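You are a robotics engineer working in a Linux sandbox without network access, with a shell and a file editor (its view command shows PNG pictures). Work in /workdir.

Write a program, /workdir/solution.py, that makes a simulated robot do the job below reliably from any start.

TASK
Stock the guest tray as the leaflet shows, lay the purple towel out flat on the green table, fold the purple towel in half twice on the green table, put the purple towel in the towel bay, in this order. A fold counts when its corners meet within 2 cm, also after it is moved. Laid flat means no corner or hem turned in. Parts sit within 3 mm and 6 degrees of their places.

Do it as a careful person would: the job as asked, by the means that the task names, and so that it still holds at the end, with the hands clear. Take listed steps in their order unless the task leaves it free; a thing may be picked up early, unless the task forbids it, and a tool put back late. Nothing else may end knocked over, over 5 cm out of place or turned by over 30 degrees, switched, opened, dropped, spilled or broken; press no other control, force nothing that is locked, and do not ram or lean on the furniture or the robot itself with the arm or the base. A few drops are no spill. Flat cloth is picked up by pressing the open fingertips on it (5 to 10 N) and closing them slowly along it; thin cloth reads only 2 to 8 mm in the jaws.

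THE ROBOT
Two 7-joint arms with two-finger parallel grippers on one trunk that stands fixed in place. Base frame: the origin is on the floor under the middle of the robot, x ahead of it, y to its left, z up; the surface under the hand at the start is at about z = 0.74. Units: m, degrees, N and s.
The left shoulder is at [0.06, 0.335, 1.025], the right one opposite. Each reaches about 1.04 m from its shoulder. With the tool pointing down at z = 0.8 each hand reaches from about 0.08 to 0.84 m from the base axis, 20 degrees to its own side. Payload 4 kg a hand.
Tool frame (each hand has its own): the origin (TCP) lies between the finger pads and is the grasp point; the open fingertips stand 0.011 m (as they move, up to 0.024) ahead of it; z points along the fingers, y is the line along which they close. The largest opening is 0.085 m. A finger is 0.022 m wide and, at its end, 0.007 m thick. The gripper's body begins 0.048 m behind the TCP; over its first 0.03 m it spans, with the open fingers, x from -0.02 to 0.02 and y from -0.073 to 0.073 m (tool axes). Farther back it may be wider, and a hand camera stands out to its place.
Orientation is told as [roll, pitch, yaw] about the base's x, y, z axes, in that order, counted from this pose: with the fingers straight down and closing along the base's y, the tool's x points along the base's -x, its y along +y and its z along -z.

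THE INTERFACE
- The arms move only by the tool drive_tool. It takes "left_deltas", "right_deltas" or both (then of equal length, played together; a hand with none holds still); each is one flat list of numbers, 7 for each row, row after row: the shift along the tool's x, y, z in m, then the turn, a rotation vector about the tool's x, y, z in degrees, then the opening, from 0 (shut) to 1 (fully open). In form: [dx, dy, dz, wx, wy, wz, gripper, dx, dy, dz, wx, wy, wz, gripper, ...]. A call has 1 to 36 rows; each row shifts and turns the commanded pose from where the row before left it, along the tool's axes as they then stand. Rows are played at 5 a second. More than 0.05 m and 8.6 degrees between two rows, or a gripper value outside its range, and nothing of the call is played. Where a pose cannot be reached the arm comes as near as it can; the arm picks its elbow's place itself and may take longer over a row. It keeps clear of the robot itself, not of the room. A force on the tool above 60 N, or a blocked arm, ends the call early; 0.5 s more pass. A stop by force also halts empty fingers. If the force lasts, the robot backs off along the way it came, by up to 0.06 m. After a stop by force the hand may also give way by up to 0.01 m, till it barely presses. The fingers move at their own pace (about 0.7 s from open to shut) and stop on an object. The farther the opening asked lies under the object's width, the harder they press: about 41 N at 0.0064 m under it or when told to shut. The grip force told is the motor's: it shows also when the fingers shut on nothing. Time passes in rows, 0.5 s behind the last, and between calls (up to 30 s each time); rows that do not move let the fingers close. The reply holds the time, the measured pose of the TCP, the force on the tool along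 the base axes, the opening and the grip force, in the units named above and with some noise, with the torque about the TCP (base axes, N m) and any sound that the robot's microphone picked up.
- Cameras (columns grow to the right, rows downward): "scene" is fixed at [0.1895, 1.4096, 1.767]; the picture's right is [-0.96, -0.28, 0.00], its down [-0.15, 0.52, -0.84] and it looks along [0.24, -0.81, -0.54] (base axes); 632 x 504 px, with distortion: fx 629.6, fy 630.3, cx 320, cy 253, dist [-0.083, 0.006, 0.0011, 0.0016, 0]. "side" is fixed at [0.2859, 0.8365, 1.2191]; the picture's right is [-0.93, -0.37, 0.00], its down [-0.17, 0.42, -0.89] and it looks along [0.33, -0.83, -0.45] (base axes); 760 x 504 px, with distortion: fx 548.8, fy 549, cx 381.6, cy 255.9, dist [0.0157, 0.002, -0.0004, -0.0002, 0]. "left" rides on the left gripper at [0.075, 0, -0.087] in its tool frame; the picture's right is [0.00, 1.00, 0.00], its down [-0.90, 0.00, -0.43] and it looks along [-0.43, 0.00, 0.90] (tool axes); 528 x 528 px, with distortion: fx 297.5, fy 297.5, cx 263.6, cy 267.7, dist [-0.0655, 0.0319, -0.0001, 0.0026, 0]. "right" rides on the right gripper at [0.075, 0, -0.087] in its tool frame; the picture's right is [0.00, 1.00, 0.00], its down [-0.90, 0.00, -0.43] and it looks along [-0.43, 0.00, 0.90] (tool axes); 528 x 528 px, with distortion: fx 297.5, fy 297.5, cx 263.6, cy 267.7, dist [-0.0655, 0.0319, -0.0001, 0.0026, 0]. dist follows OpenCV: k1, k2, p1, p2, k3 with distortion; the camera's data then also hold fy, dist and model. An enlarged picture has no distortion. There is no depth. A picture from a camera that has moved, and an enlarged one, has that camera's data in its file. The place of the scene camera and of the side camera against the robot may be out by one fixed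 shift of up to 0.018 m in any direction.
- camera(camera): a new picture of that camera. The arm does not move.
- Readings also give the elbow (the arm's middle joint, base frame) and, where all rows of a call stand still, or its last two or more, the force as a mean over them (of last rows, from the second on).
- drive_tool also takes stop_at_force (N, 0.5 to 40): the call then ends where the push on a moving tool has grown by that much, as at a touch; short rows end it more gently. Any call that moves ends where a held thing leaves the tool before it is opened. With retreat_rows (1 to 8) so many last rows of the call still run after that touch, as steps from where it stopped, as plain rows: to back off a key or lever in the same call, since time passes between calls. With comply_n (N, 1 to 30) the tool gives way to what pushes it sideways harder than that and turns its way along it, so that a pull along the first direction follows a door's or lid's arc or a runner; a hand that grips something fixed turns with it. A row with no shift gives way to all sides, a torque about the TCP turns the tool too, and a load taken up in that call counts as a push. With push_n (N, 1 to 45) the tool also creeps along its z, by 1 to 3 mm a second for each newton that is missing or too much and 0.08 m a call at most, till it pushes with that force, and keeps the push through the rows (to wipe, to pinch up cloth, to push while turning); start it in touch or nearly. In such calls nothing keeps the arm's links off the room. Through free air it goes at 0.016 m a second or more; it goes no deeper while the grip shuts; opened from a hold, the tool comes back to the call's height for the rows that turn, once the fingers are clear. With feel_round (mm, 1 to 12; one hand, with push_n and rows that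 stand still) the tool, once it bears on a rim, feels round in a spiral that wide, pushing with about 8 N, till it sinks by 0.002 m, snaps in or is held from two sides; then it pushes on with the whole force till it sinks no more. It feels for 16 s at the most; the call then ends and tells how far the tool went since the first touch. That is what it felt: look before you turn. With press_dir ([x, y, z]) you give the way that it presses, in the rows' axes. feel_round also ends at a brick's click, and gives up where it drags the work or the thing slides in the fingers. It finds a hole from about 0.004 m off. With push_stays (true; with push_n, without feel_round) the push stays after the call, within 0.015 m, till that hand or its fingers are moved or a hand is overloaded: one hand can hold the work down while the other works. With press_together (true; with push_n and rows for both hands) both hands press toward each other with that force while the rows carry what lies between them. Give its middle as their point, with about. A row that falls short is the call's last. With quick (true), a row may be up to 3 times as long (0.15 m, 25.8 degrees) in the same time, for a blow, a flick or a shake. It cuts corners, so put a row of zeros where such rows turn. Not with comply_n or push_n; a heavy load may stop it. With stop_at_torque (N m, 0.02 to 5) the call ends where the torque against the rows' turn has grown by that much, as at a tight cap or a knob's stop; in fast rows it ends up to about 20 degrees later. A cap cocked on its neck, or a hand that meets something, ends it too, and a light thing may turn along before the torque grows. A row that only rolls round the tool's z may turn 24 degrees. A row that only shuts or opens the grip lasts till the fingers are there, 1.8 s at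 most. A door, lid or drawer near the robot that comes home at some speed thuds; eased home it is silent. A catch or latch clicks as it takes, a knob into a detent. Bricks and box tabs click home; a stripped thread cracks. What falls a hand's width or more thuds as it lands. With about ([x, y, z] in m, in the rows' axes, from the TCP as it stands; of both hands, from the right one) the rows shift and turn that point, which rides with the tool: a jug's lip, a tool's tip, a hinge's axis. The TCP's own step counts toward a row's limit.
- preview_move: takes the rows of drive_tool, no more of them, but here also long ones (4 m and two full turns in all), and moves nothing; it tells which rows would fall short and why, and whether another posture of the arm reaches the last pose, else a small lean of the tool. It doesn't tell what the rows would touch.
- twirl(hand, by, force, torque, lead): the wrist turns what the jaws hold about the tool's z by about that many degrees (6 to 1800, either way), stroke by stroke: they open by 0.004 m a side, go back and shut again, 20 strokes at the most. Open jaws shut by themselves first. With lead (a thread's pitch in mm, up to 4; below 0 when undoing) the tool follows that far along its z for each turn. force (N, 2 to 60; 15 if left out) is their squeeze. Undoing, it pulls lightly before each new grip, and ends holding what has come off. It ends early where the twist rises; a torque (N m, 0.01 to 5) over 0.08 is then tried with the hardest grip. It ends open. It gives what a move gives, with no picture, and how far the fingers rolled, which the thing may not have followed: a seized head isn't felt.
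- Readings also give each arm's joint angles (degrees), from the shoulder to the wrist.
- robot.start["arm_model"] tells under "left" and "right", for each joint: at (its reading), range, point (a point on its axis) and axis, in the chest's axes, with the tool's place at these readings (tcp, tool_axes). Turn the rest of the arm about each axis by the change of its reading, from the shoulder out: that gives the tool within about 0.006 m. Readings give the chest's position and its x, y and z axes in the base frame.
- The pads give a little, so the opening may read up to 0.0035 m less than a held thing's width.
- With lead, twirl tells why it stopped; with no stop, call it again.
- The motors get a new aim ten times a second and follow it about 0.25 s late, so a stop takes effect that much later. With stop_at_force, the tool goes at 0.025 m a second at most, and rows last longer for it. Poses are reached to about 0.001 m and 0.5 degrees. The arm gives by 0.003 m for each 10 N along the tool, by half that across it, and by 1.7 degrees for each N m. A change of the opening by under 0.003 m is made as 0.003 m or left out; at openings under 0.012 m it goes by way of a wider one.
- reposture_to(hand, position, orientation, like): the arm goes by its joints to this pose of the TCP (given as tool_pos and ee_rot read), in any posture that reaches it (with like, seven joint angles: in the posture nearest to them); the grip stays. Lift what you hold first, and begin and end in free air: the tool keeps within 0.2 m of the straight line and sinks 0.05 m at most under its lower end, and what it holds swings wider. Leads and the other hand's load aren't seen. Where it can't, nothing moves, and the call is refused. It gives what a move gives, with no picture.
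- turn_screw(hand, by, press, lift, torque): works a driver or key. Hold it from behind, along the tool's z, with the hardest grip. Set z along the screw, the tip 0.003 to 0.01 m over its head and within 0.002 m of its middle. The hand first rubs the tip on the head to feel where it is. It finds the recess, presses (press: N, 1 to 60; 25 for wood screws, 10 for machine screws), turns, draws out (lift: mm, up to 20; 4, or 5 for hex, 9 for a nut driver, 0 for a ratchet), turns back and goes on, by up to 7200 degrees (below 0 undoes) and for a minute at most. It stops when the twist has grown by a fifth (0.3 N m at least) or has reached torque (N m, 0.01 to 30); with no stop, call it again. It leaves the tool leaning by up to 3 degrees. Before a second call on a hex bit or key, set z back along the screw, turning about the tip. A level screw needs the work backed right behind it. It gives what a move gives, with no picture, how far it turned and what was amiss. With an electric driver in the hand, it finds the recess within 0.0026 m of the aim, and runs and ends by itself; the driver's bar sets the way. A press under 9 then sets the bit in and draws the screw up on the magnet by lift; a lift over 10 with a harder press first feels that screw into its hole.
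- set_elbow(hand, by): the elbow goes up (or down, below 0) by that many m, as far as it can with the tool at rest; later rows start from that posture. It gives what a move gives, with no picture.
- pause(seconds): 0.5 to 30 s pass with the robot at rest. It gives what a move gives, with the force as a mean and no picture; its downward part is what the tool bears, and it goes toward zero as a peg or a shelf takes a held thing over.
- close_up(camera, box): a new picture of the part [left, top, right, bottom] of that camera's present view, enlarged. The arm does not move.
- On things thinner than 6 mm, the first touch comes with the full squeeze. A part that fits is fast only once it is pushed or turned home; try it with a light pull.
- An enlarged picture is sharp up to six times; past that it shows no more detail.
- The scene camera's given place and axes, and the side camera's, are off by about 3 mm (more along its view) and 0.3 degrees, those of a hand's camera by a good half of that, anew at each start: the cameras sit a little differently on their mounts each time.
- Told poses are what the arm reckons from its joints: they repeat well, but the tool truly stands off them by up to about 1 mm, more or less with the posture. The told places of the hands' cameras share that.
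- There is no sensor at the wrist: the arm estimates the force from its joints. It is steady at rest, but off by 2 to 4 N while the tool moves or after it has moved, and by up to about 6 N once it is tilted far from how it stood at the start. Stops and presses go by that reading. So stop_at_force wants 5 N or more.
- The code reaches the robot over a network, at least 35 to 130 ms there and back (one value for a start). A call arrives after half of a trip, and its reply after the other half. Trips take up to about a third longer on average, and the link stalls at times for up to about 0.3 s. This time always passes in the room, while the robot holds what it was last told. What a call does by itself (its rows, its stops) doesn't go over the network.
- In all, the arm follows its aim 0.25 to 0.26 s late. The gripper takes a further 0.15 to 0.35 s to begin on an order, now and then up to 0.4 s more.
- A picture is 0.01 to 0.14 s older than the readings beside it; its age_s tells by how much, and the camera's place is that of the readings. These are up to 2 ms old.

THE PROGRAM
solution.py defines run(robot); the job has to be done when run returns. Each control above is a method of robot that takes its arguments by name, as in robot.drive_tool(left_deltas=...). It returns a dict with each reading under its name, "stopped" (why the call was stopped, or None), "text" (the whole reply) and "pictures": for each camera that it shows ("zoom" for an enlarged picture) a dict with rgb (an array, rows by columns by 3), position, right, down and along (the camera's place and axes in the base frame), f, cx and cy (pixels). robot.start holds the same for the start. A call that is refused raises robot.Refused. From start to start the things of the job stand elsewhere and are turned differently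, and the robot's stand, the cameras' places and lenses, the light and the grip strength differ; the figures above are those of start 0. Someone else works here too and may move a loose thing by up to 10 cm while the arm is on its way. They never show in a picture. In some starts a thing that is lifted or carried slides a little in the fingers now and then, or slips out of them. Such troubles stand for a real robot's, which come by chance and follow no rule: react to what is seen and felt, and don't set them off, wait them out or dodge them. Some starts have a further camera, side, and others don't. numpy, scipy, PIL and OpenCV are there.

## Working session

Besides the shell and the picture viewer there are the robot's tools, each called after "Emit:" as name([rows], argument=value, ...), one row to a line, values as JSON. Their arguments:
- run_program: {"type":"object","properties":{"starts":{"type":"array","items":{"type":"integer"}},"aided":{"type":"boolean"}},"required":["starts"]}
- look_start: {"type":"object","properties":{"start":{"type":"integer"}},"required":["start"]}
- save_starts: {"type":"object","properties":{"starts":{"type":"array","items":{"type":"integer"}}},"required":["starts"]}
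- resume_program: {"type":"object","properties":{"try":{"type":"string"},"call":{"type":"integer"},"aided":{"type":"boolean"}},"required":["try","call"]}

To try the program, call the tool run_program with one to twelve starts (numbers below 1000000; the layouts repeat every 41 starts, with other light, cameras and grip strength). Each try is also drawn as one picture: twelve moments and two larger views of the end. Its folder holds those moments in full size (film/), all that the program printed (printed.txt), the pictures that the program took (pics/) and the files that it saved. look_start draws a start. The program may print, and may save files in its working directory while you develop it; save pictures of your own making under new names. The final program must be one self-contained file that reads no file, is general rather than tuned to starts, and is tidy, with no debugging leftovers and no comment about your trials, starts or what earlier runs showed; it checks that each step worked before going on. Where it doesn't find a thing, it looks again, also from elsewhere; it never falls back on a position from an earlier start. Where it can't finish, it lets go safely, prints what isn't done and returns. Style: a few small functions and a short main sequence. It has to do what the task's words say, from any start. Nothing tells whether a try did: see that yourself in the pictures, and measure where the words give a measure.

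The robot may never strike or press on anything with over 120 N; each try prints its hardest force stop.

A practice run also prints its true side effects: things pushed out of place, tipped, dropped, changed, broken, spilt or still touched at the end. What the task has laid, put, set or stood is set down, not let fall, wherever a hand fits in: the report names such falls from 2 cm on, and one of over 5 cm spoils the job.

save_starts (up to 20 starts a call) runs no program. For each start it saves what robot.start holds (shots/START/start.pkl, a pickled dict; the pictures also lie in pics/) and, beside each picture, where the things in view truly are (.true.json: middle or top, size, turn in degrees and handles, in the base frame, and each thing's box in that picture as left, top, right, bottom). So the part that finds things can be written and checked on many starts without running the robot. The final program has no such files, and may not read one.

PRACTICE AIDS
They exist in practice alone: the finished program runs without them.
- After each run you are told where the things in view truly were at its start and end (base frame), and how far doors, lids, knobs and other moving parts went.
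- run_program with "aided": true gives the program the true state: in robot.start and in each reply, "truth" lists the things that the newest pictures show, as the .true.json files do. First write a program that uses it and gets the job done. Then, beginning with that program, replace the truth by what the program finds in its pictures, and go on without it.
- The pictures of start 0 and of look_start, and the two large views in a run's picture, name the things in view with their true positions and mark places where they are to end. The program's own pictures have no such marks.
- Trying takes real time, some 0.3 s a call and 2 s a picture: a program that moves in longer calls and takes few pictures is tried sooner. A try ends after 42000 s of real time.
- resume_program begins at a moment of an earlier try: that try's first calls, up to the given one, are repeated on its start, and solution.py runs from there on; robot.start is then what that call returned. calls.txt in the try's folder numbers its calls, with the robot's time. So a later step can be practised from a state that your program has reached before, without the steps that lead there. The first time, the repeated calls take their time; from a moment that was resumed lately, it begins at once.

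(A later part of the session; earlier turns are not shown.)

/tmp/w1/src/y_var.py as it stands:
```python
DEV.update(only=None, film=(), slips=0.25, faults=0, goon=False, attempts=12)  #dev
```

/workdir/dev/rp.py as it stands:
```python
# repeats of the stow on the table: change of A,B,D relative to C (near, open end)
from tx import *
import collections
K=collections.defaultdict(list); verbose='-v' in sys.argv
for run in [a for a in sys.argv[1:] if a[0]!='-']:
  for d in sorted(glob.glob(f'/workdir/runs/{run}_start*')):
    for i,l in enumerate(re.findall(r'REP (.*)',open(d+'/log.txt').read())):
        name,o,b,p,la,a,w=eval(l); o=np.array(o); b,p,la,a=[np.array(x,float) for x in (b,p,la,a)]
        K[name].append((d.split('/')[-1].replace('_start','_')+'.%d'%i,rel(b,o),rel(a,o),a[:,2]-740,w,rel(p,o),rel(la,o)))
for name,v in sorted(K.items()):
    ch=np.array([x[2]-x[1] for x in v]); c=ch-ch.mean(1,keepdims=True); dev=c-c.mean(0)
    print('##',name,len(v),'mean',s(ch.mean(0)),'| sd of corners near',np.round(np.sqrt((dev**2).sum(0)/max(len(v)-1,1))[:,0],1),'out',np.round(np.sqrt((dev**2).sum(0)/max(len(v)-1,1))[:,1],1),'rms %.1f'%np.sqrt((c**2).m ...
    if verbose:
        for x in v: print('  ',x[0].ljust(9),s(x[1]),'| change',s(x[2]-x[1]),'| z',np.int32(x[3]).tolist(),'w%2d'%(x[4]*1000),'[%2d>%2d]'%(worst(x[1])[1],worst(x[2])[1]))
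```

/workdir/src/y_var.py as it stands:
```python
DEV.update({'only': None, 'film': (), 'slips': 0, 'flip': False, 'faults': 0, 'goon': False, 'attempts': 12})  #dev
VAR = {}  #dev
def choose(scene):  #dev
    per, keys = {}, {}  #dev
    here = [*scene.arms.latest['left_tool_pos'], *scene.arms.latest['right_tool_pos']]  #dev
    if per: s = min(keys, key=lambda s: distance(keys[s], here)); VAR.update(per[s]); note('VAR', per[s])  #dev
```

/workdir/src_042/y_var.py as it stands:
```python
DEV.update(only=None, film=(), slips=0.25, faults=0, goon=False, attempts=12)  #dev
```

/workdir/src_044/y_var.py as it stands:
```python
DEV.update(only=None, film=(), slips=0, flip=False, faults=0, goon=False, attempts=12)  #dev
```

```bash
cd /workdir; python3 dev/rp.py 048 049 050 -v | grep -A8 -E "## (t30 |near|R50t|N30|tilt)" | cut -c1-150; cat src_050/y_var.py | cut -c1-1500; grep -h "kinds" runs/048_start1/solution.py runs/049_start0/solution.py | head -4 | cut -c1-1500
```

```text
## N30 3 mean  -4,  6  -3,  4  -3,  4 | sd of corners near [3.7 2.3 6.  1.5] out [0.8 3.8 3.1 1.6] rms 3.2
   049_0.1    -2, 12  -4,  7   2,  3 | change  -1,  6  -3,  5  -3,  2 | z [14, 26, 3, 8] w12 [11>17]
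   049_32.3   -2,  6 -10,  5  -3, -7 | change   3,  2   5, -3   4,  2 | z [21, 40, 3, 20] w13 [14>12]
   049_4.0     8, -1   5,  0   5, -5 | change -15,  9 -12, 11  -9,  6 | z [11, 24, 3, 9] w12 [ 8>13]
## N42 4 mean  -5, -1  -4,  0  -9,  1 | sd of corners near [ 1.5  5.9  5.8 10.3] out [2.8 4.  4.7 4.5] rms 5.3
   049_0.0     5, 10  -1,  4   4,  1 | change  -5,  2  -2,  4  -1,  2 | z [12, 26, 3, 8] w12 [11>12]
   049_2.0     3,  3  -7,  4   1, -2 | change -13, -6  -4, -6 -32,  6 | z [9, 26, 3, 12] w60 [10>31]
   049_32.2    3, -1   1, -5   2,-11 | change  -5,  7 -11, 10  -5,  4 | z [21, 37, 3, 20] w13 [11>14]
   049_8.0     3, 10   1,  2   5,  1 | change   2, -6   3, -7   2, -8 | z [12, 25, 3, 7] w11 [10>11]
--
## R50t 2 mean   1, -1   1,  1   1,  3 | sd of corners near [2.3 0.7 1.8 0.2] out [1.2 4.6 4.  1.7] rms 2.1
   049_38.0    1,  2  -4,  0   5, -7 | change  -2, -5   0, -5   0,  1 | z [13, 27, 3, 7] w11 [11> 9]
   049_8.1     5,  4   4, -5   7, -7 | change   4,  2   2,  7   3,  4 | z [10, 24, 3, 5] w 9 [11>10]
## base 5 mean  -1, 13  -1, 13   1, 18 | sd of corners near [7.7 3.5 7.7 7.1] out [4.9 7.  6.4 6. ] rms 7.5
   048_1.0     2,  2  -7, -1   2, -5 | change  -6, 20   0, 25  -5, 19 | z [3, 21, 3, 3] w15 [ 9>25]
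   048_14.4    5, 16  12,  9 -27,  1 | change  -2, -4   4, -7  19, 19 | z [12, 17, 7, 7] w13 [39>31]
   048_19.1   20, -7  17,-10  15, -5 | change -17, 21 -17, 22 -17, 22 | z [8, 18, 3, 3] w11 [21>17]
   048_6.5   -35, 91 -31, 96 -39, 90 | change   3, 21   6, 17   3, 19 | z [8, 16, 17, 3] w14 [100>117]
   048_9.2    21,  8  41,  1  30,  2 | change  18,  9   1,  7   4, 10 | z [7, 13, 3, 3] w16 [41>42]
--
## near 5 mean  -2, -1   0, -3  -2,  0 | sd of corners near [1.3 1.1 1.8 1.5] out [1.4 1.3 1.1 1.1] rms 1.6
   048_1.2     3, -2  -1, -5   2, -1 | change   0, -3   0, -5   1,  0 | z [14, 24, 3, 9] w12 [ 5>10]
   048_12.1    8,  8   5,  3   6,  7 | change  -4, -2  -2, -2  -4, -1 | z [12, 27, 3, 6] w12 [11> 7]
   048_19.3    0,  9   1,  4  -9, 20 | change  -5,  3  -1, -2  -6,  2 | z [11, 21, 3, 3] w10 [21>26]
   048_21.0    4,  6   2,  1  -3,  3 | change  -1, -1   3, -3   1,  0 | z [13, 23, 3, 8] w12 [ 7> 8]
   048_9.4    30, 13  33,  2  26, 10 | change   2, -3   1, -2   0, -3 | z [6, 14, 3, 3] w14 [32>33]
## small 5 mean   0,  6   2,  8  -5,  5 | sd of corners near [ 3.5  5.6 14.3 11.4] out [5.1 5.4 5.5 5.1] rms 7.6
   048_14.3   21, -7  29,-16  15,  0 | change -14, 22 -16, 24 -42,  5 | z [20, 24, 9, 5] w 9 [33>39]
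   048_19.0    6, -2  -1, -4   3, -5 | change  15, -5  19, -6  12,  1 | z [6, 20, 3, 3] w 8 [ 7>21]
--
## t30 7 mean  -1,  2   0, -2  -2,  4 | sd of corners near [1.6 1.3 1.4 0.9] out [7.2 4.5 7.4 4.6] rms 4.5
   050_0.2    -6,  8  -8,  4 -22, 27 | change  -1, -8  -3, -8  -5, -7 | z [10, 18, 3, 5] w12 [34>33]
   050_14.3   -7, 13  -6, 10 -16, 15 | change  -3, -2  -2, -3  -2,  1 | z [13, 20, 3, 7] w14 [21>24]
   050_2.3    -8,  9  -4,  5  -6, 11 | change  -1, -6   0, -8  -1, -3 | z [14, 21, 3, 8] w14 [12>11]
   050_21.3  -22, -4 -10, 10 -30, -8 | change  -2, 34   2,  4  -2, 29 | z [3, 7, 3, 3] w12 [31>38]
   050_4.1     6,  3   5,  2   2,  6 | change   4, -4   4, -4   0,  2 | z [13, 19, 3, 9] w12 [ 6>12]
   050_5.0     4, 13   1, -1   4,  0 | change  -3,  0   0, -1  -2,  7 | z [11, 22, 3, 7] w13 [14>15]
   050_8.2     5,  4   6, -5   4,  9 | change   1,  1   0,  2  -1,  0 | z [13, 21, 3, 8] w14 [14>12]
## t30s 7 mean   0, -7   3, -6  -1, -2 | sd of corners near [1.6 4.1 1.8 3.4] out [2.3 8.2 5.3 5.4] rms 4.7
--
## tilt 5 mean  -2, -5   0, -8  -3,  1 | sd of corners near [2.3 3.  5.9 1.9] out [3.2 4.3 8.  1.8] rms 4.7
   048_1.1    -5, 22  -8, 24  -4, 14 | change   8,-24   7,-29   6,-15 | z [14, 22, 3, 9] w17 [25> 5]
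   048_12.0    5,  4  -4,  5   2,  0 | change   3,  4   9, -2   4,  7 | z [12, 21, 3, 7] w13 [ 9>11]
   048_14.5    3, 12  16,  1  -8, 21 | change  -9,  0  -7,  0 -10,  7 | z [11, 15, 10, 9] w15 [31>38]
   048_19.2    2, 14  -1, 12  -4, 17 | change  -2, -5   2, -8  -5,  3 | z [11, 23, 3, 3] w14 [17>21]
   048_9.3    40, 14  43,  4  35,  9 | change -11,  1 -10,  0 -10,  3 | z [7, 13, 3, 3] w15 [42>32]
## wig 4 mean   6, 11  -1,  9   3, 19 | sd of corners near [8.8 8.1 6.4 8.8] out [4.2 7.6 7.9 9.7] rms 8.5
   048_12.4   40,-11  40,-17  15,  3 | change -13, 28  -6, 29  -7, 24 | z [3, 19, 10, 3] w14 [43>36]
   048_14.1   -2,  3  -1, -3  -7,  5 | change   2,  6   3,  5   0, 10 | z [14, 20, 3, 10] w13 [ 9>16]
DEV.update({'only': ('towel',), 'film': (), 'slips': 0, 'flip': False, 'faults': 0, 'goon': False, 'attempts': 2, 'own': ('in',), 'trial': True})  #dev
VAR = {'inset': 0.06, 'more': 0.005, 'back': 0.002, 'height': 0.02, 'tilt': 0, 'offset': 0.015, 'bite': 0.07, 'shut': 0, 'open': 0.06, 'lead': 0.002, 'skews': (0.016, -0.001), 'kinds': {'t45s': {'tilt': -45, 'height': 0.025, 'slide': (0.03, (0.06, 0.025))}, 't45o': {'tilt': -45, 'height': 0.025}, 't30': {'tilt': -30, 'height': 0.025}, 't45n': {'tilt': -45, 'height': 0.025, 'offset': 0.035, 'bite': 0.06, 'slide': (0.03, (0.05, 0.02))}, 't30s': {'tilt': -30, 'height': 0.02, 'slide': (0.035, (0.06, 0.025))}}}  #dev
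def choose(scene):  #dev
    per, keys = {0: {'plan': ['t45s', 't45o', 't30', 't30s', 't45s'], 'inset': 0.06, 'more': 0.006}, 4: {'plan': ['t45o', 't30', 't45s', 't30s', 't45o'], 'inset': 0.068, 'more': 0.008}, 5: {'plan': ['t30', 't45s', 't45o', 't30s', 't45n'], 'inset': 0.06, 'more': 0.006}, 8: {'plan': ['t45n', 't45s', 't30', 't45o', 't30s'], 'inset': 0.068, 'more': 0.008}, 14: {'plan': ['t30s', 't45o', 't45s', 't30', 't45n'], 'inset': 0.06, 'more': 0.006}, 21: {'plan': ['t45s', 't30s', 't45o', 't30', 't45n'], 'inset': 0.068, 'more': 0.008}, 2: {'plan': ['t45o', 't45s', 't30s', 't30', 't45n'], 'inset': 0.06, 'more': 0.006}}, {0: [0.5123, 0.1822, 1.0425, 0.5071, -0.1949, 1.0171], 4: [0.4335, 0.1542, 1.0772, 0.4155, -0.1972, 1.0822], 5: [0.5126, 0.1796, 1.0013, 0.4896, -0.2351, 1.0392], 8: [0.5008, 0.2107, 1.0235, 0.4122, -0.204, 1.0812], 14: [0.3784, 0.6779, 1.0171, 0.5064, -0.1982, 1.0503], 21: [0.4298, 0.1623, 1.093, 0.431, -0.1604, 1.0526], 2: [0.4442, 0.1213, 1.0415, 0.462, -0.3779, 1.0227]}  #dev
    here = [*scene.arms.latest['left_tool_pos'], *scene.arms.latest['right_tool_pos']]  #dev
    if per: s = min(keys, key=lambda s: distance(keys[s], here)); VAR.update(per[s]); note('VAR', per[s])  #dev
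        VAR.clear(); VAR.update(base); VAR.update(base['kinds'][name])  #dev
VAR = {'inset': 0.06, 'more': 0.005, 'back': 0.0035, 'height': 0.02, 'tilt': 0, 'offset': 0.01, 'bite': 0.078, 'shut': 0, 'open': 0.06, 'lead': 0.002, 'skews': (0.016, -0.001), 'kinds': {'base': {}, 'tilt': {'tilt': -25, 'height': 0.025}, 'near': {'offset': 0.042, 'bite': 0.06}, 'diag': {'side': 'D', 'bite': 0.07}, 'far': {'offset': -0.03}, 'wig': {'wiggle': [(0.01, 0, 0), (0, 0.009, 0), (-0.008, 0, 0), (0, -0.007, 0), (0.006, 0, 0), (0, 0.005, 0), (-0.004, 0, 0), (0, -0.003, 0), (0, 0, 0)]}, 'hem': {'side': 'N'}, 'small': {'bite': 0.05, 'open': 0.05}}}  #dev
        VAR.clear(); VAR.update(base); VAR.update(base['kinds'][name])  #dev
VAR = {'inset': 0.06, 'more': 0.005, 'back': 0.002, 'height': 0.02, 'tilt': 0, 'offset': 0.01, 'bite': 0.06, 'shut': 0, 'open': 0.06, 'lead': 0.002, 'skews': (0.016, -0.001), 'kinds': {'N42': {'side': 'N', 'offset': 0.042}, 'N30': {'side': 'N', 'offset': 0.03}, 'R28': {'offset': 0.028}, 'R42s': {'offset': 0.042, 'sweep': (0.03, 0.03, 0), 'over': (0, 0.03, 0), 'up': (0, 0.015, 0)}, 'R50t': {'offset': 0.055, 'turn': 25}, 'N50t': {'side': 'N', 'offset': 0.055, 'turn': 25}}}  #dev
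```

```bash
cd /workdir; ls; wc -l src/*.py; cat build.sh; cat dev/mkvar.py; cat src/y_var.py
```

```text
build.sh
dev
final_044.py
pics
runs
shots
solution.py
src
src_034
src_035
src_036
src_037
src_040
src_041
src_042
src_044
src_050
start0
view
   108 src/a_geometry.py
   158 src/b_motion.py
   112 src/c_shapes.py
   342 src/d_vision.py
   228 src/e_scene.py
   259 src/f_planning.py
   327 src/g_parts.py
   401 src/h_towel.py
    69 src/y_dev.py
     6 src/y_var.py
    66 src/z_main.py
  2076 total
#!/bin/bash
# dev build: all sources; "./build.sh final" strips the dev lines and files
cd /workdir
if [ "$1" = final ]; then cat $(ls src/*.py | grep -v '/y_') | grep -v '#dev$' > solution.py; else cat src/*.py > solution.py; fi
python3 -c "import solution" && wc -l solution.py
# mkvar.py 'DEV args' 'base dict' start:'dict args' ...  -> src/y_var.py, then builds
import sys,pickle,os
def mk(dev,base,per):
    keys={s:[round(float(v),4) for v in (lambda d:[*d['left_tool_pos'],*d['right_tool_pos']])(pickle.load(open(f'/workdir/shots/{s}/start.pkl','rb')))] for s in per}
    open('/workdir/src/y_var.py','w').write(f'''DEV.update({dev!r})  #dev
VAR = {base!r}  #dev
def choose(scene):  #dev
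    per, keys = {per!r}, {keys!r}  #dev
    here = [*scene.arms.latest['left_tool_pos'], *scene.arms.latest['right_tool_pos']]  #dev
    if per: s = min(keys, key=lambda s: distance(keys[s], here)); VAR.update(per[s]); note('VAR', per[s])  #dev
''')
    os.system('/workdir/build.sh')
TOWEL=dict(only=('towel',), film=(), slips=0, flip=False, faults=0, goon=False, attempts=2)
BASE=dict(inset=0.06,more=0.007,back=0.001,height=0.02,tilt=0,offset=0.01,bite=0.078,shut=0,open=0.06,lead=0.002,skews=(0.018,-0.003))
DEV.update({'only': None, 'film': (), 'slips': 0, 'flip': False, 'faults': 0, 'goon': False, 'attempts': 12})  #dev
VAR = {}  #dev
def choose(scene):  #dev
    per, keys = {}, {}  #dev
    here = [*scene.arms.latest['left_tool_pos'], *scene.arms.latest['right_tool_pos']]  #dev
    if per: s = min(keys, key=lambda s: distance(keys[s], here)); VAR.update(per[s]); note('VAR', per[s])  #dev
```

```bash
cd /workdir; cat src/g_parts.py
```

```text
# ---------------------------------------------------------------- stocking the tray

NUDGES = np.array([(0, 0, 0), (0, 0, 0), (1, 0, 0), (0, 1, 0), (-1, 0, 0), (0, -1, 0), (1, -1, 0), (-1, 1, 0), (1, 1, 0), (-1, -1, 0)]) * 0.0007
CORNER_FIRST = [(-3, 4, 12), (-3, -2, 12), (3, -2.5, 12), (3, -5, 11), (2, -8, 6), (0, -11, 0)]  # outward, up (mm), lean


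def tidied(part, frame):
    """A fitted pose made exact where the part plainly stands level. A round part keeps its spin, or is given one."""
    rotation = frame[:3, :3]
    if not part.shape.symmetry and 45 < tilt_of(frame) < 160:
        rotation = turn(Z, heading(rotation[:, 2])) @ turn(Y, tilt_of(frame))
    elif not part.shape.symmetry:
        rotation = turn(swing(part.frame[:3, 2], rotation[:, 2])) @ part.frame[:3, :3]
    if tilt_of(frame) < 3:
        rotation = turn(swing(rotation[:, 2], Z)) @ rotation
    return pose(place(frame, part.shape.middle), rotation) @ pose(-part.shape.middle)


def hollowness(shape, frame, view):
    """Above zero if the view shows a rim where the shape has one, below if it shows a closed face there."""
    points, normals, on_rim = outline(shape, frame, view)
    seen = on_rim & view.sees(points)
    return nearest_edges(view, view.project(points[seen]), normals[seen], seen[seen], 2)[1].mean() - 0.23 if seen.any() else 0


def either_way_up(scene, part, view):
    """The fit of the part near where it was, end for end if that matches better."""
    shape, fits = part.shape.bare(), []
    ends = (0,) if part.shape in (BOX, SOAP) else (0, 180)
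    for guess, end in zip(rocked(shape, part.frame, np.outer(ends, part.frame[:3, 1])), ends):
        yawed = rocked(shape, guess, np.outer((0, -12, 12, -24, 24) if tilt_of(part.frame) > 45 else (0,), Z))
        score, frame = match(shape, yawed, [view], 0.012, LOOSE, [other.middle for other in scene.others(part)])
        fits.append((score + hollowness(shape, frame, view) - 0.03 * bool(end), score, frame))
    note('close', part.name, [np.round(f[:2], 2).tolist() for f in fits], show(max(fits, key=by_score)[2]))  #dev
    return max(fits, key=by_score)[1:]


def close_look(scene, hand, part, tool, opening):
    """Hover at a pose and fit the part from there. One that rests on the table or board is fitted as just that."""
    park(scene, hand.other)
    travel(scene, hand, tool, min(opening, JAWS)).arrive()
    view, shape = scene.look(hand), part.shape.bare()
    score, frame = either_way_up(scene, part, view)
    middle = place(frame, shape.middle)
    floor = TABLE + (BOARD.size[2] if scene.board.covers(middle) else 0)
    rolls = (0, 90) if shape.symmetry and lies(frame) else (0,)
    levels = [resting(shape, levelled(frame[:3, :3] @ turn(Z, roll)), middle, floor) for roll in rolls]
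    level_score, level = match(shape, levels, [view], 0.008, (5, 5, 0.1, 0.1, 0.1, 10))
    note('  level', round(level_score, 2), show(level), truly(scene, part, level))  #dev
    if level_score > score - 0.06:
        score, frame = level_score, level
    keep(view, part.name + '_close', [(part.shape, frame)])  #dev
    if score < (SURE if shape.label else 0.5):
        raise part.missed(f'the {part.name} is no longer where it was')
    part.frame = tidied(part, frame)
    return view


def find_label(scene, hand, part):
    """Look at a standing bottle from one side after another; tells whether its label has been seen."""
    misfit = np.zeros(360)
    for _ in range(4):
        planner = Planner(scene, part)
        tools = [part.frame @ grip for grip, width in grips(part, 0)
                 if np.isfinite(planner.cost(hand, part.frame @ grip, width, PICK_ROOM))]
        if not tools:
            break
        tool = min(tools, key=lambda tool: abs(angle_between(tool[:3, 0], -part.frame[:3, 1]) - 35))
        view = close_look(scene, hand, part, backed(tool), part.shape.size[0] + PICK_ROOM)
        if tilt_of(part.frame) > 1:
            break
        misfit += label_fit(part.shape, pose(part.frame[:3, 3]), view)[0]
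        part.frame = pose(part.frame[:3, 3], turn(Z, misfit.argmin()))
        note('label', show(part.frame), truly(scene, part, part.frame))  #dev
        if label_aspect(part.frame, view) < 80:
            return True
    return False


def squeeze(hand, part, width):
    """Close on a part no harder than it takes: a toothbrush box would be crushed by jaws that shut."""
    hand.grip(width - (0.0045 if part.shape is BOX else 0.0028))
    if hand.reading('grip_force') < 9:
        hand.grip(hand.opening - 0.0032)
    if abs(hand.reading('width') - width) > 0.004 or not hand.holds():
        raise Trouble(f'the fingers missed the {part.name}')


def pick(scene, part, plan, replan):
    """Hover over the part, look again, take hold of it and queue the lift."""
    hand = plan.hand
    for _ in range(3):
        hover = backed(part.frame @ plan.grip)
        expected = part.frame
        close_look(scene, hand, part, hover, plan.width + PICK_ROOM)
        if angle_between(expected[:3, 2], part.frame[:3, 2]) > 45:
            raise Trouble(f'the {part.name} lies the other way round')
        if np.isinf(Planner(scene, part).cost(hand, part.frame @ plan.grip, plan.width, PICK_ROOM)):
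            plan = replan()
        if plan is None or plan.hand is not hand:
            raise Trouble(f'the {part.name} lies otherwise than it seemed')
        error = inverse(hover) @ backed(part.frame @ plan.grip)
        if np.linalg.norm(error[:3, 3]) < 0.03 and np.linalg.norm(rotvec(error[:3, :3])) < 25:
            break
    grasp = part.frame @ plan.grip
    hand.go(backed(grasp, BACK_OFF - 0.015), min(plan.width + PICK_ROOM, JAWS), 0.015).play()
    if hand.go(grasp, stride=0.005).play(stop_at_force=10):
        raise Trouble(f'the fingers met something over the {part.name}')
    squeeze(hand.go(grasp), part, plan.width)
    note('grip', part.name, plan.width, hand.reading('width'), hand.reading('grip_force'), rel(hand.measured(), grasp, grasp[:3, :3]), hand.reading('joint angles'))  #dev
    error = inverse(hand.aim) @ grasp  # the jaws make up for the rest of the arm's error
    hand.load, hand.held = part, pose(error[:3, 3] * (1, 0, 1), turn(Y, rotvec(error[:3, :3])[1])) @ inverse(plan.grip)
    part.seated, part.fell_at, part.missed_at = False, None, ()
    DEV['fresh'] = True  #dev
    hand.shift(0.024 * (part.frame[:3, 2] if tilt_of(part.frame) < 20 else Z), stride=0.012)
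    return plan


def look_in_hand(hand, view):
    """Find how the held part sits in the jaws: where it was, unless it has clearly slid. Tells whether it was found."""
    tool, shape = hand.aim, hand.load.shape.bare()
    axes, expected = tool[:3, :3], tool @ hand.held
    score, frame = match(shape, [expected], [view], 0.002, (2, 0.6, 0.05, 0.4, 0.4, 0.3), axes=axes)
    slid = [moved(tool @ pose(rotation=turn(Y, angle)) @ hand.held, -Z * drop)
            for angle in range(-15, 16, 3) for drop in np.arange(0, 0.013, 0.002)]
    slid_score, slid_frame = match(shape, slid, [view], 0.003, (2, 0.6, 2, 0.5, 3, 0.5), axes=axes)
    note('in hand', hand.load.name, round(score, 2), rel(frame, expected, axes), '| slid', round(slid_score, 2), rel(slid_frame, expected, axes))  #dev
    note('   exp', truly(None, hand.load, expected), 'fit', truly(None, hand.load, frame)[9:27], 'slid', truly(None, hand.load, slid_frame)[9:27])  #dev
    if slid_score > score + 0.08 + 0.008 * angle_between(slid_frame[:3, 2], frame[:3, 2]):
        note('SLID')  #dev
        score, frame = slid_score, slid_frame
    if score > 0.35:
        spin = shape.label and label_spin(shape, frame, [view]) or 0
        hand.held = inverse(tool) @ frame @ pose(rotation=turn(Z, spin))
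    hand.load.frame = tool @ hand.held
    return score > 0.35


def lower(hand, goal, force=7, beyond=0.008):
    """Go down until the held part bears on something; tells how far above the goal it ended."""
    hand.go(moved(goal, -beyond * Z), stride=0.002).play(stop_at_force=force)
    return ((hand.aim - goal) @ hand.held)[2, 3]


def release(hand):
    """Open the jaws a little and queue the way back."""
    hand.load.frame = hand.aim @ hand.held
    hand.load = None
    hand.grip(hand.reading('width') + PUT_ROOM)
    hand.go(backed(hand.aim), stride=0.022)


def set_down(scene, hand, goal):
    """Carry the held part to a pose on the table and leave it there."""
    part = hand.load
    travel(scene, hand, moved(goal @ inverse(hand.held), 0.022 * Z)).arrive()
    view = scene.look(hand)
    keep(view, part.name + '_relay', [(part.shape, hand.aim @ hand.held)])  #dev
    look_in_hand(hand, view)
    tool = goal @ inverse(hand.held)
    hand.go(moved(tool, 0.008 * Z), stride=0.007).play()
    above = lower(hand, tool, beyond=tool[2, 3] - TABLE)
    note('set down', round(above * 1000, 1), hand.reading('force'))  #dev
    if above > 0.01:
        raise Trouble(f'something is in the way of the {part.name}')
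    release(hand)
    part.frame = settled(part.shape, goal)


def put_aside(scene, hand):
    """Set the held part down on a free spot of the table, upright if the grip allows it."""
    part, grip = hand.load, inverse(hand.held)
    planner = Planner(scene, part)
    for tip, spot in itertools.product([np.eye(3), levelled((hand.aim @ hand.held)[:3, :3])], relay_spots(scene, part)):
        goals = [resting(part.shape, turn(Z, yaw) @ tip, spot, TABLE) for yaw in range(0, 360, 15)]
        costs = [planner.cost(hand, goal @ grip, hand.reading('width'), PUT_ROOM) + abs(hand.unwound(goal @ grip) - hand.yaw) / 400
                 for goal in goals]
        if np.isfinite(min(costs)):
            return set_down(scene, hand.shift(0.025 * Z, stride=0.012), goals[np.argmin(costs)])


def sight_tray(scene, view, spot):
    """Fit the tray anew, so that a spot on its top (mm) is just where this view shows it."""
    rest = view.without(part for part in scene.parts if part.seated or part is scene.arms.right.load)
    score, frame = match(TRAY, [scene.tray.frame], [rest], 0.01, (5, 5, 0.5, 0.1, 0.1, 2))
    note('tray', round(score, 2), show(frame), 'moved', mm(10 * (frame - scene.tray.frame)[:2, 3]))  #dev
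    if score < 0.36 + 20 * distance(frame[:3, 3], scene.tray.frame[:3, 3]):
        raise Trouble('the tray is no longer where it was')
    spot = np.array([*spot, TRAY_TOP]) / 1000
    seen = view.on_level(view.project(place(frame, spot)), TABLE + spot[2])
    scene.tray.frame = pose(seen, turn(Z, heading(frame[:3, 0]))) @ pose(-spot)


def sight_seat(scene, hand):
    """Fit the held part and the tray in one picture, so that they share the camera's errors."""
    view = scene.look(hand)
    found = look_in_hand(hand, view.without(part for part in scene.parts if part.seated and part.shape is hand.load.shape))
    keep(view, hand.load.name + '_seat', [(hand.load.shape, hand.load.frame), (TRAY, scene.tray.frame)])  #dev
    if not found:
        raise Trouble(f'the {hand.load.name} has shifted in the fingers')
    sight_tray(scene, view, hand.load.seat[:2])


def corner_first(scene, hand, home, attempt):
    """Lean a box over its slot, and queue the rest: a corner dips in, slides into the slot's corner, and the box is righted."""
    part, planner = hand.load, Planner(scene, hand.load)
    ways = []
    for side in (X + Y, X - Y, Y - X, -X - Y):
        corner, mouth = side * part.shape.size / 2, home @ hand.held @ pose(Z * part.depth)
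        way = [mouth @ pose(corner + (side * out + Z * up) / 1000, turn(np.cross(Z, side), lean)) @ pose(-corner) @ inverse(hand.held)
               for out, up, lean in CORNER_FIRST]
        ways.append((planner.cost(hand, way[2], hand.reading('width'), 0), way))
    ways = [way for cost, way in sorted(ways, key=by_score) if np.isfinite(cost)] or [[moved(home, Z * (part.depth + 0.003))]]
    note('   corners', len(ways), len(ways[0]))  #dev
    first, *rest = ways[attempt % len(ways)]
    hand.go(first, stride=0.012).play()
    for tool in rest:
        hand.go(tool, stride=0.01)


def seat(scene, hand, spin):
    """Lower the held part into its seat in small steps; where it catches on the rim, look and try again."""
    part = hand.load

    def over(height, nudge=(0, 0, 0)):
        foot = moved(scene.seat(part) @ spin, Z * (part.depth + height) + flat(hand.aim[:3, :3] @ nudge))
        return foot @ inverse(hand.held)

    planned = over(-part.depth)
    travel(scene, hand, over(0.018)).arrive()
    sight_seat(scene, hand)
    for attempt, nudge in enumerate(NUDGES):
        home = over(-part.depth)
        turned = np.linalg.norm(rotvec((inverse(planned) @ home)[:3, :3])) > 4
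        if turned and np.isinf(Planner(scene, part).cost(hand, home, hand.reading('width'), PUT_ROOM)):
            raise Trouble(f'the {part.name} has turned in the fingers')
        hand.go(over(0.008), stride=0.006).play()
        sight_seat(scene, hand)
        home = over(-part.depth, nudge)
        if part.shape is BOX:
            corner_first(scene, hand, home, attempt)
        else:
            for height in (0.005, 0.003):
                hand.go(over(height, nudge)).play()
            hand.go(over(0.0015, nudge))
        if fault(part): lower(hand.go(over(0.0015, np.array([0.003, 0, 0]) * DEV['rng'].choice((1, -1)))), over(-part.depth), 9); return release(hand)  #dev
        above = lower(hand, home)
        note('lowered', part.name, round(above * 1000, 1), rel(hand.aim @ hand.held, home @ hand.held, hand.aim[:3, :3]), hand.reading('force'), hand.reading('joint angles'))  #dev
        if 0.0015 < above < 0.7 * part.depth:
            above = lower(hand, home, 11)
            note('  again', round(above * 1000, 1))  #dev
        if above < -0.0065:
            raise Trouble(f'there is nothing under the {part.name}')
        if above < 0.45 * part.depth:
            return release(hand)
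        if above > 0.7 * part.depth and part.shape is not BOX:
            hand.held = inverse(hand.aim) @ moved(hand.aim @ hand.held, Z * (part.depth - above))
        hand.shift(Z * max(0.004, part.depth - above), stride=0.004)
    raise Trouble(f'the {part.name} would not go into its seat')


def check_seated(scene, hand, part):
    """Look from two places whether the part is in its seat, and not perched on the rim or cocked."""
    views, sideways = [scene.look(hand)], hand.aim[:3, 1]
    toward_shoulder = np.sign(sideways @ (hand.shoulder - hand.aim[:3, 3]))
    travel(scene, hand, within_reach(hand, moved(hand.aim, 0.07 * toward_shoulder * sideways + 0.04 * Z))).play()
    views.append(scene.look(hand))
    home = pose(scene.seat(part)[:3, 3], levelled(part.frame[:3, :3]))
    deep = part.depth > 0.01
    shape, cocked = part.shape.bare(above=part.depth * deep), 1 if deep else 4
    score, frame = match(shape, [home], views, 0.003, (2, 2, 0.5, 0.5, 0.5, 3))
    perched = [moved(home, Z * part.depth * share) for share in ((0, 1) if deep else (0, 0.5, 1))]
    rival = match(shape, perched, views, 0.005, (3, 3, 2, cocked, cocked, 3))
    note('check seated/free', round(score, 2), round(rival[0], 2))  #dev
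    if rival[0] > score + 0.06:
        score, frame = rival
    off = place(frame, shape.middle) - place(home, shape.middle)
    note('check', part.name, round(score, 2), mm(off * 10), round(tilt_of(frame), 1), truly(scene, part, frame))  #dev
    for k, view in enumerate(views): keep(view, part.name + '_check%d' % k, [(part.shape, home)])  #dev
    part.seated = (score > LIKELY and tilt_of(frame) < 4.5 and np.linalg.norm(flat(off)) < 0.004 and off[2] < 0.4 * part.depth
                   and not (shape.label and label_belies(shape, pose(frame[:3, 3], scene.seat(part)[:3, :3]), views)))
    part.frame = home if part.seated else frame
    if not part.seated:
        raise Trouble(f'the {part.name} does not sit in its place')


def relay_plan(scene, part):
    planner = Planner(scene, part)
    return planner.to_relay() or (planner.to_turn_over() if tilt_of(part.frame) > 45 else None)


def relay(scene, part):
    """Stand a part where the right hand can take it on from, or lay it so that it can be stood up, or clear a neighbour away."""
    near = [other for other in scene.others(part) if not other.seated and distance(other.middle, part.middle) < 0.12]
    for each in [part] + sorted(near, key=lambda other: distance(other.middle, part.middle)):
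        if plan := relay_plan(scene, each):
            note('relay', each.name, plan.hand.name, round(plan.cost, 2), show(plan.goal), 'grip', show(plan.grip))  #dev
            plan = pick(scene, each, plan, lambda: relay_plan(scene, each))
            return set_down(scene, plan.hand, plan.goal)
    raise part.missed(f'neither hand can get at the {part.name}')


def seating_plan(scene, part):
    """How the right hand can take the part to its seat from where it stands, if it can."""
    part.frame = tidied(part, part.frame)
    if tilt_of(part.frame) > 1 or part.shape.label and not find_label(scene, scene.arms.right, part):
        return None
    return Planner(scene, part).to_seat(part.frame)


def stock(scene, part):
    """Bring one part to its seat: by way of a relay spot, unless the right hand can take it as it stands."""
    for thing in (scene.tray, part):
        if thing.lost:
            raise Trouble(f'the {thing.name} is not to be seen')
    for _ in range(5):
        if plan := seating_plan(scene, part):
            break
        relay(scene, part)
    else:
        raise Trouble(f'the {part.name} could not be stood up')
    note('seat', part.name, round(plan.cost, 2), 'grip', show(plan.grip))  #dev
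    plan = pick(scene, part, plan, lambda: Planner(scene, part).to_seat(part.frame))
    seat(scene, plan.hand, pose(rotation=scene.seat(part)[:3, :3].T @ plan.goal[:3, :3]))
    plan.hand.play()
    check_seated(scene, plan.hand, part)
```

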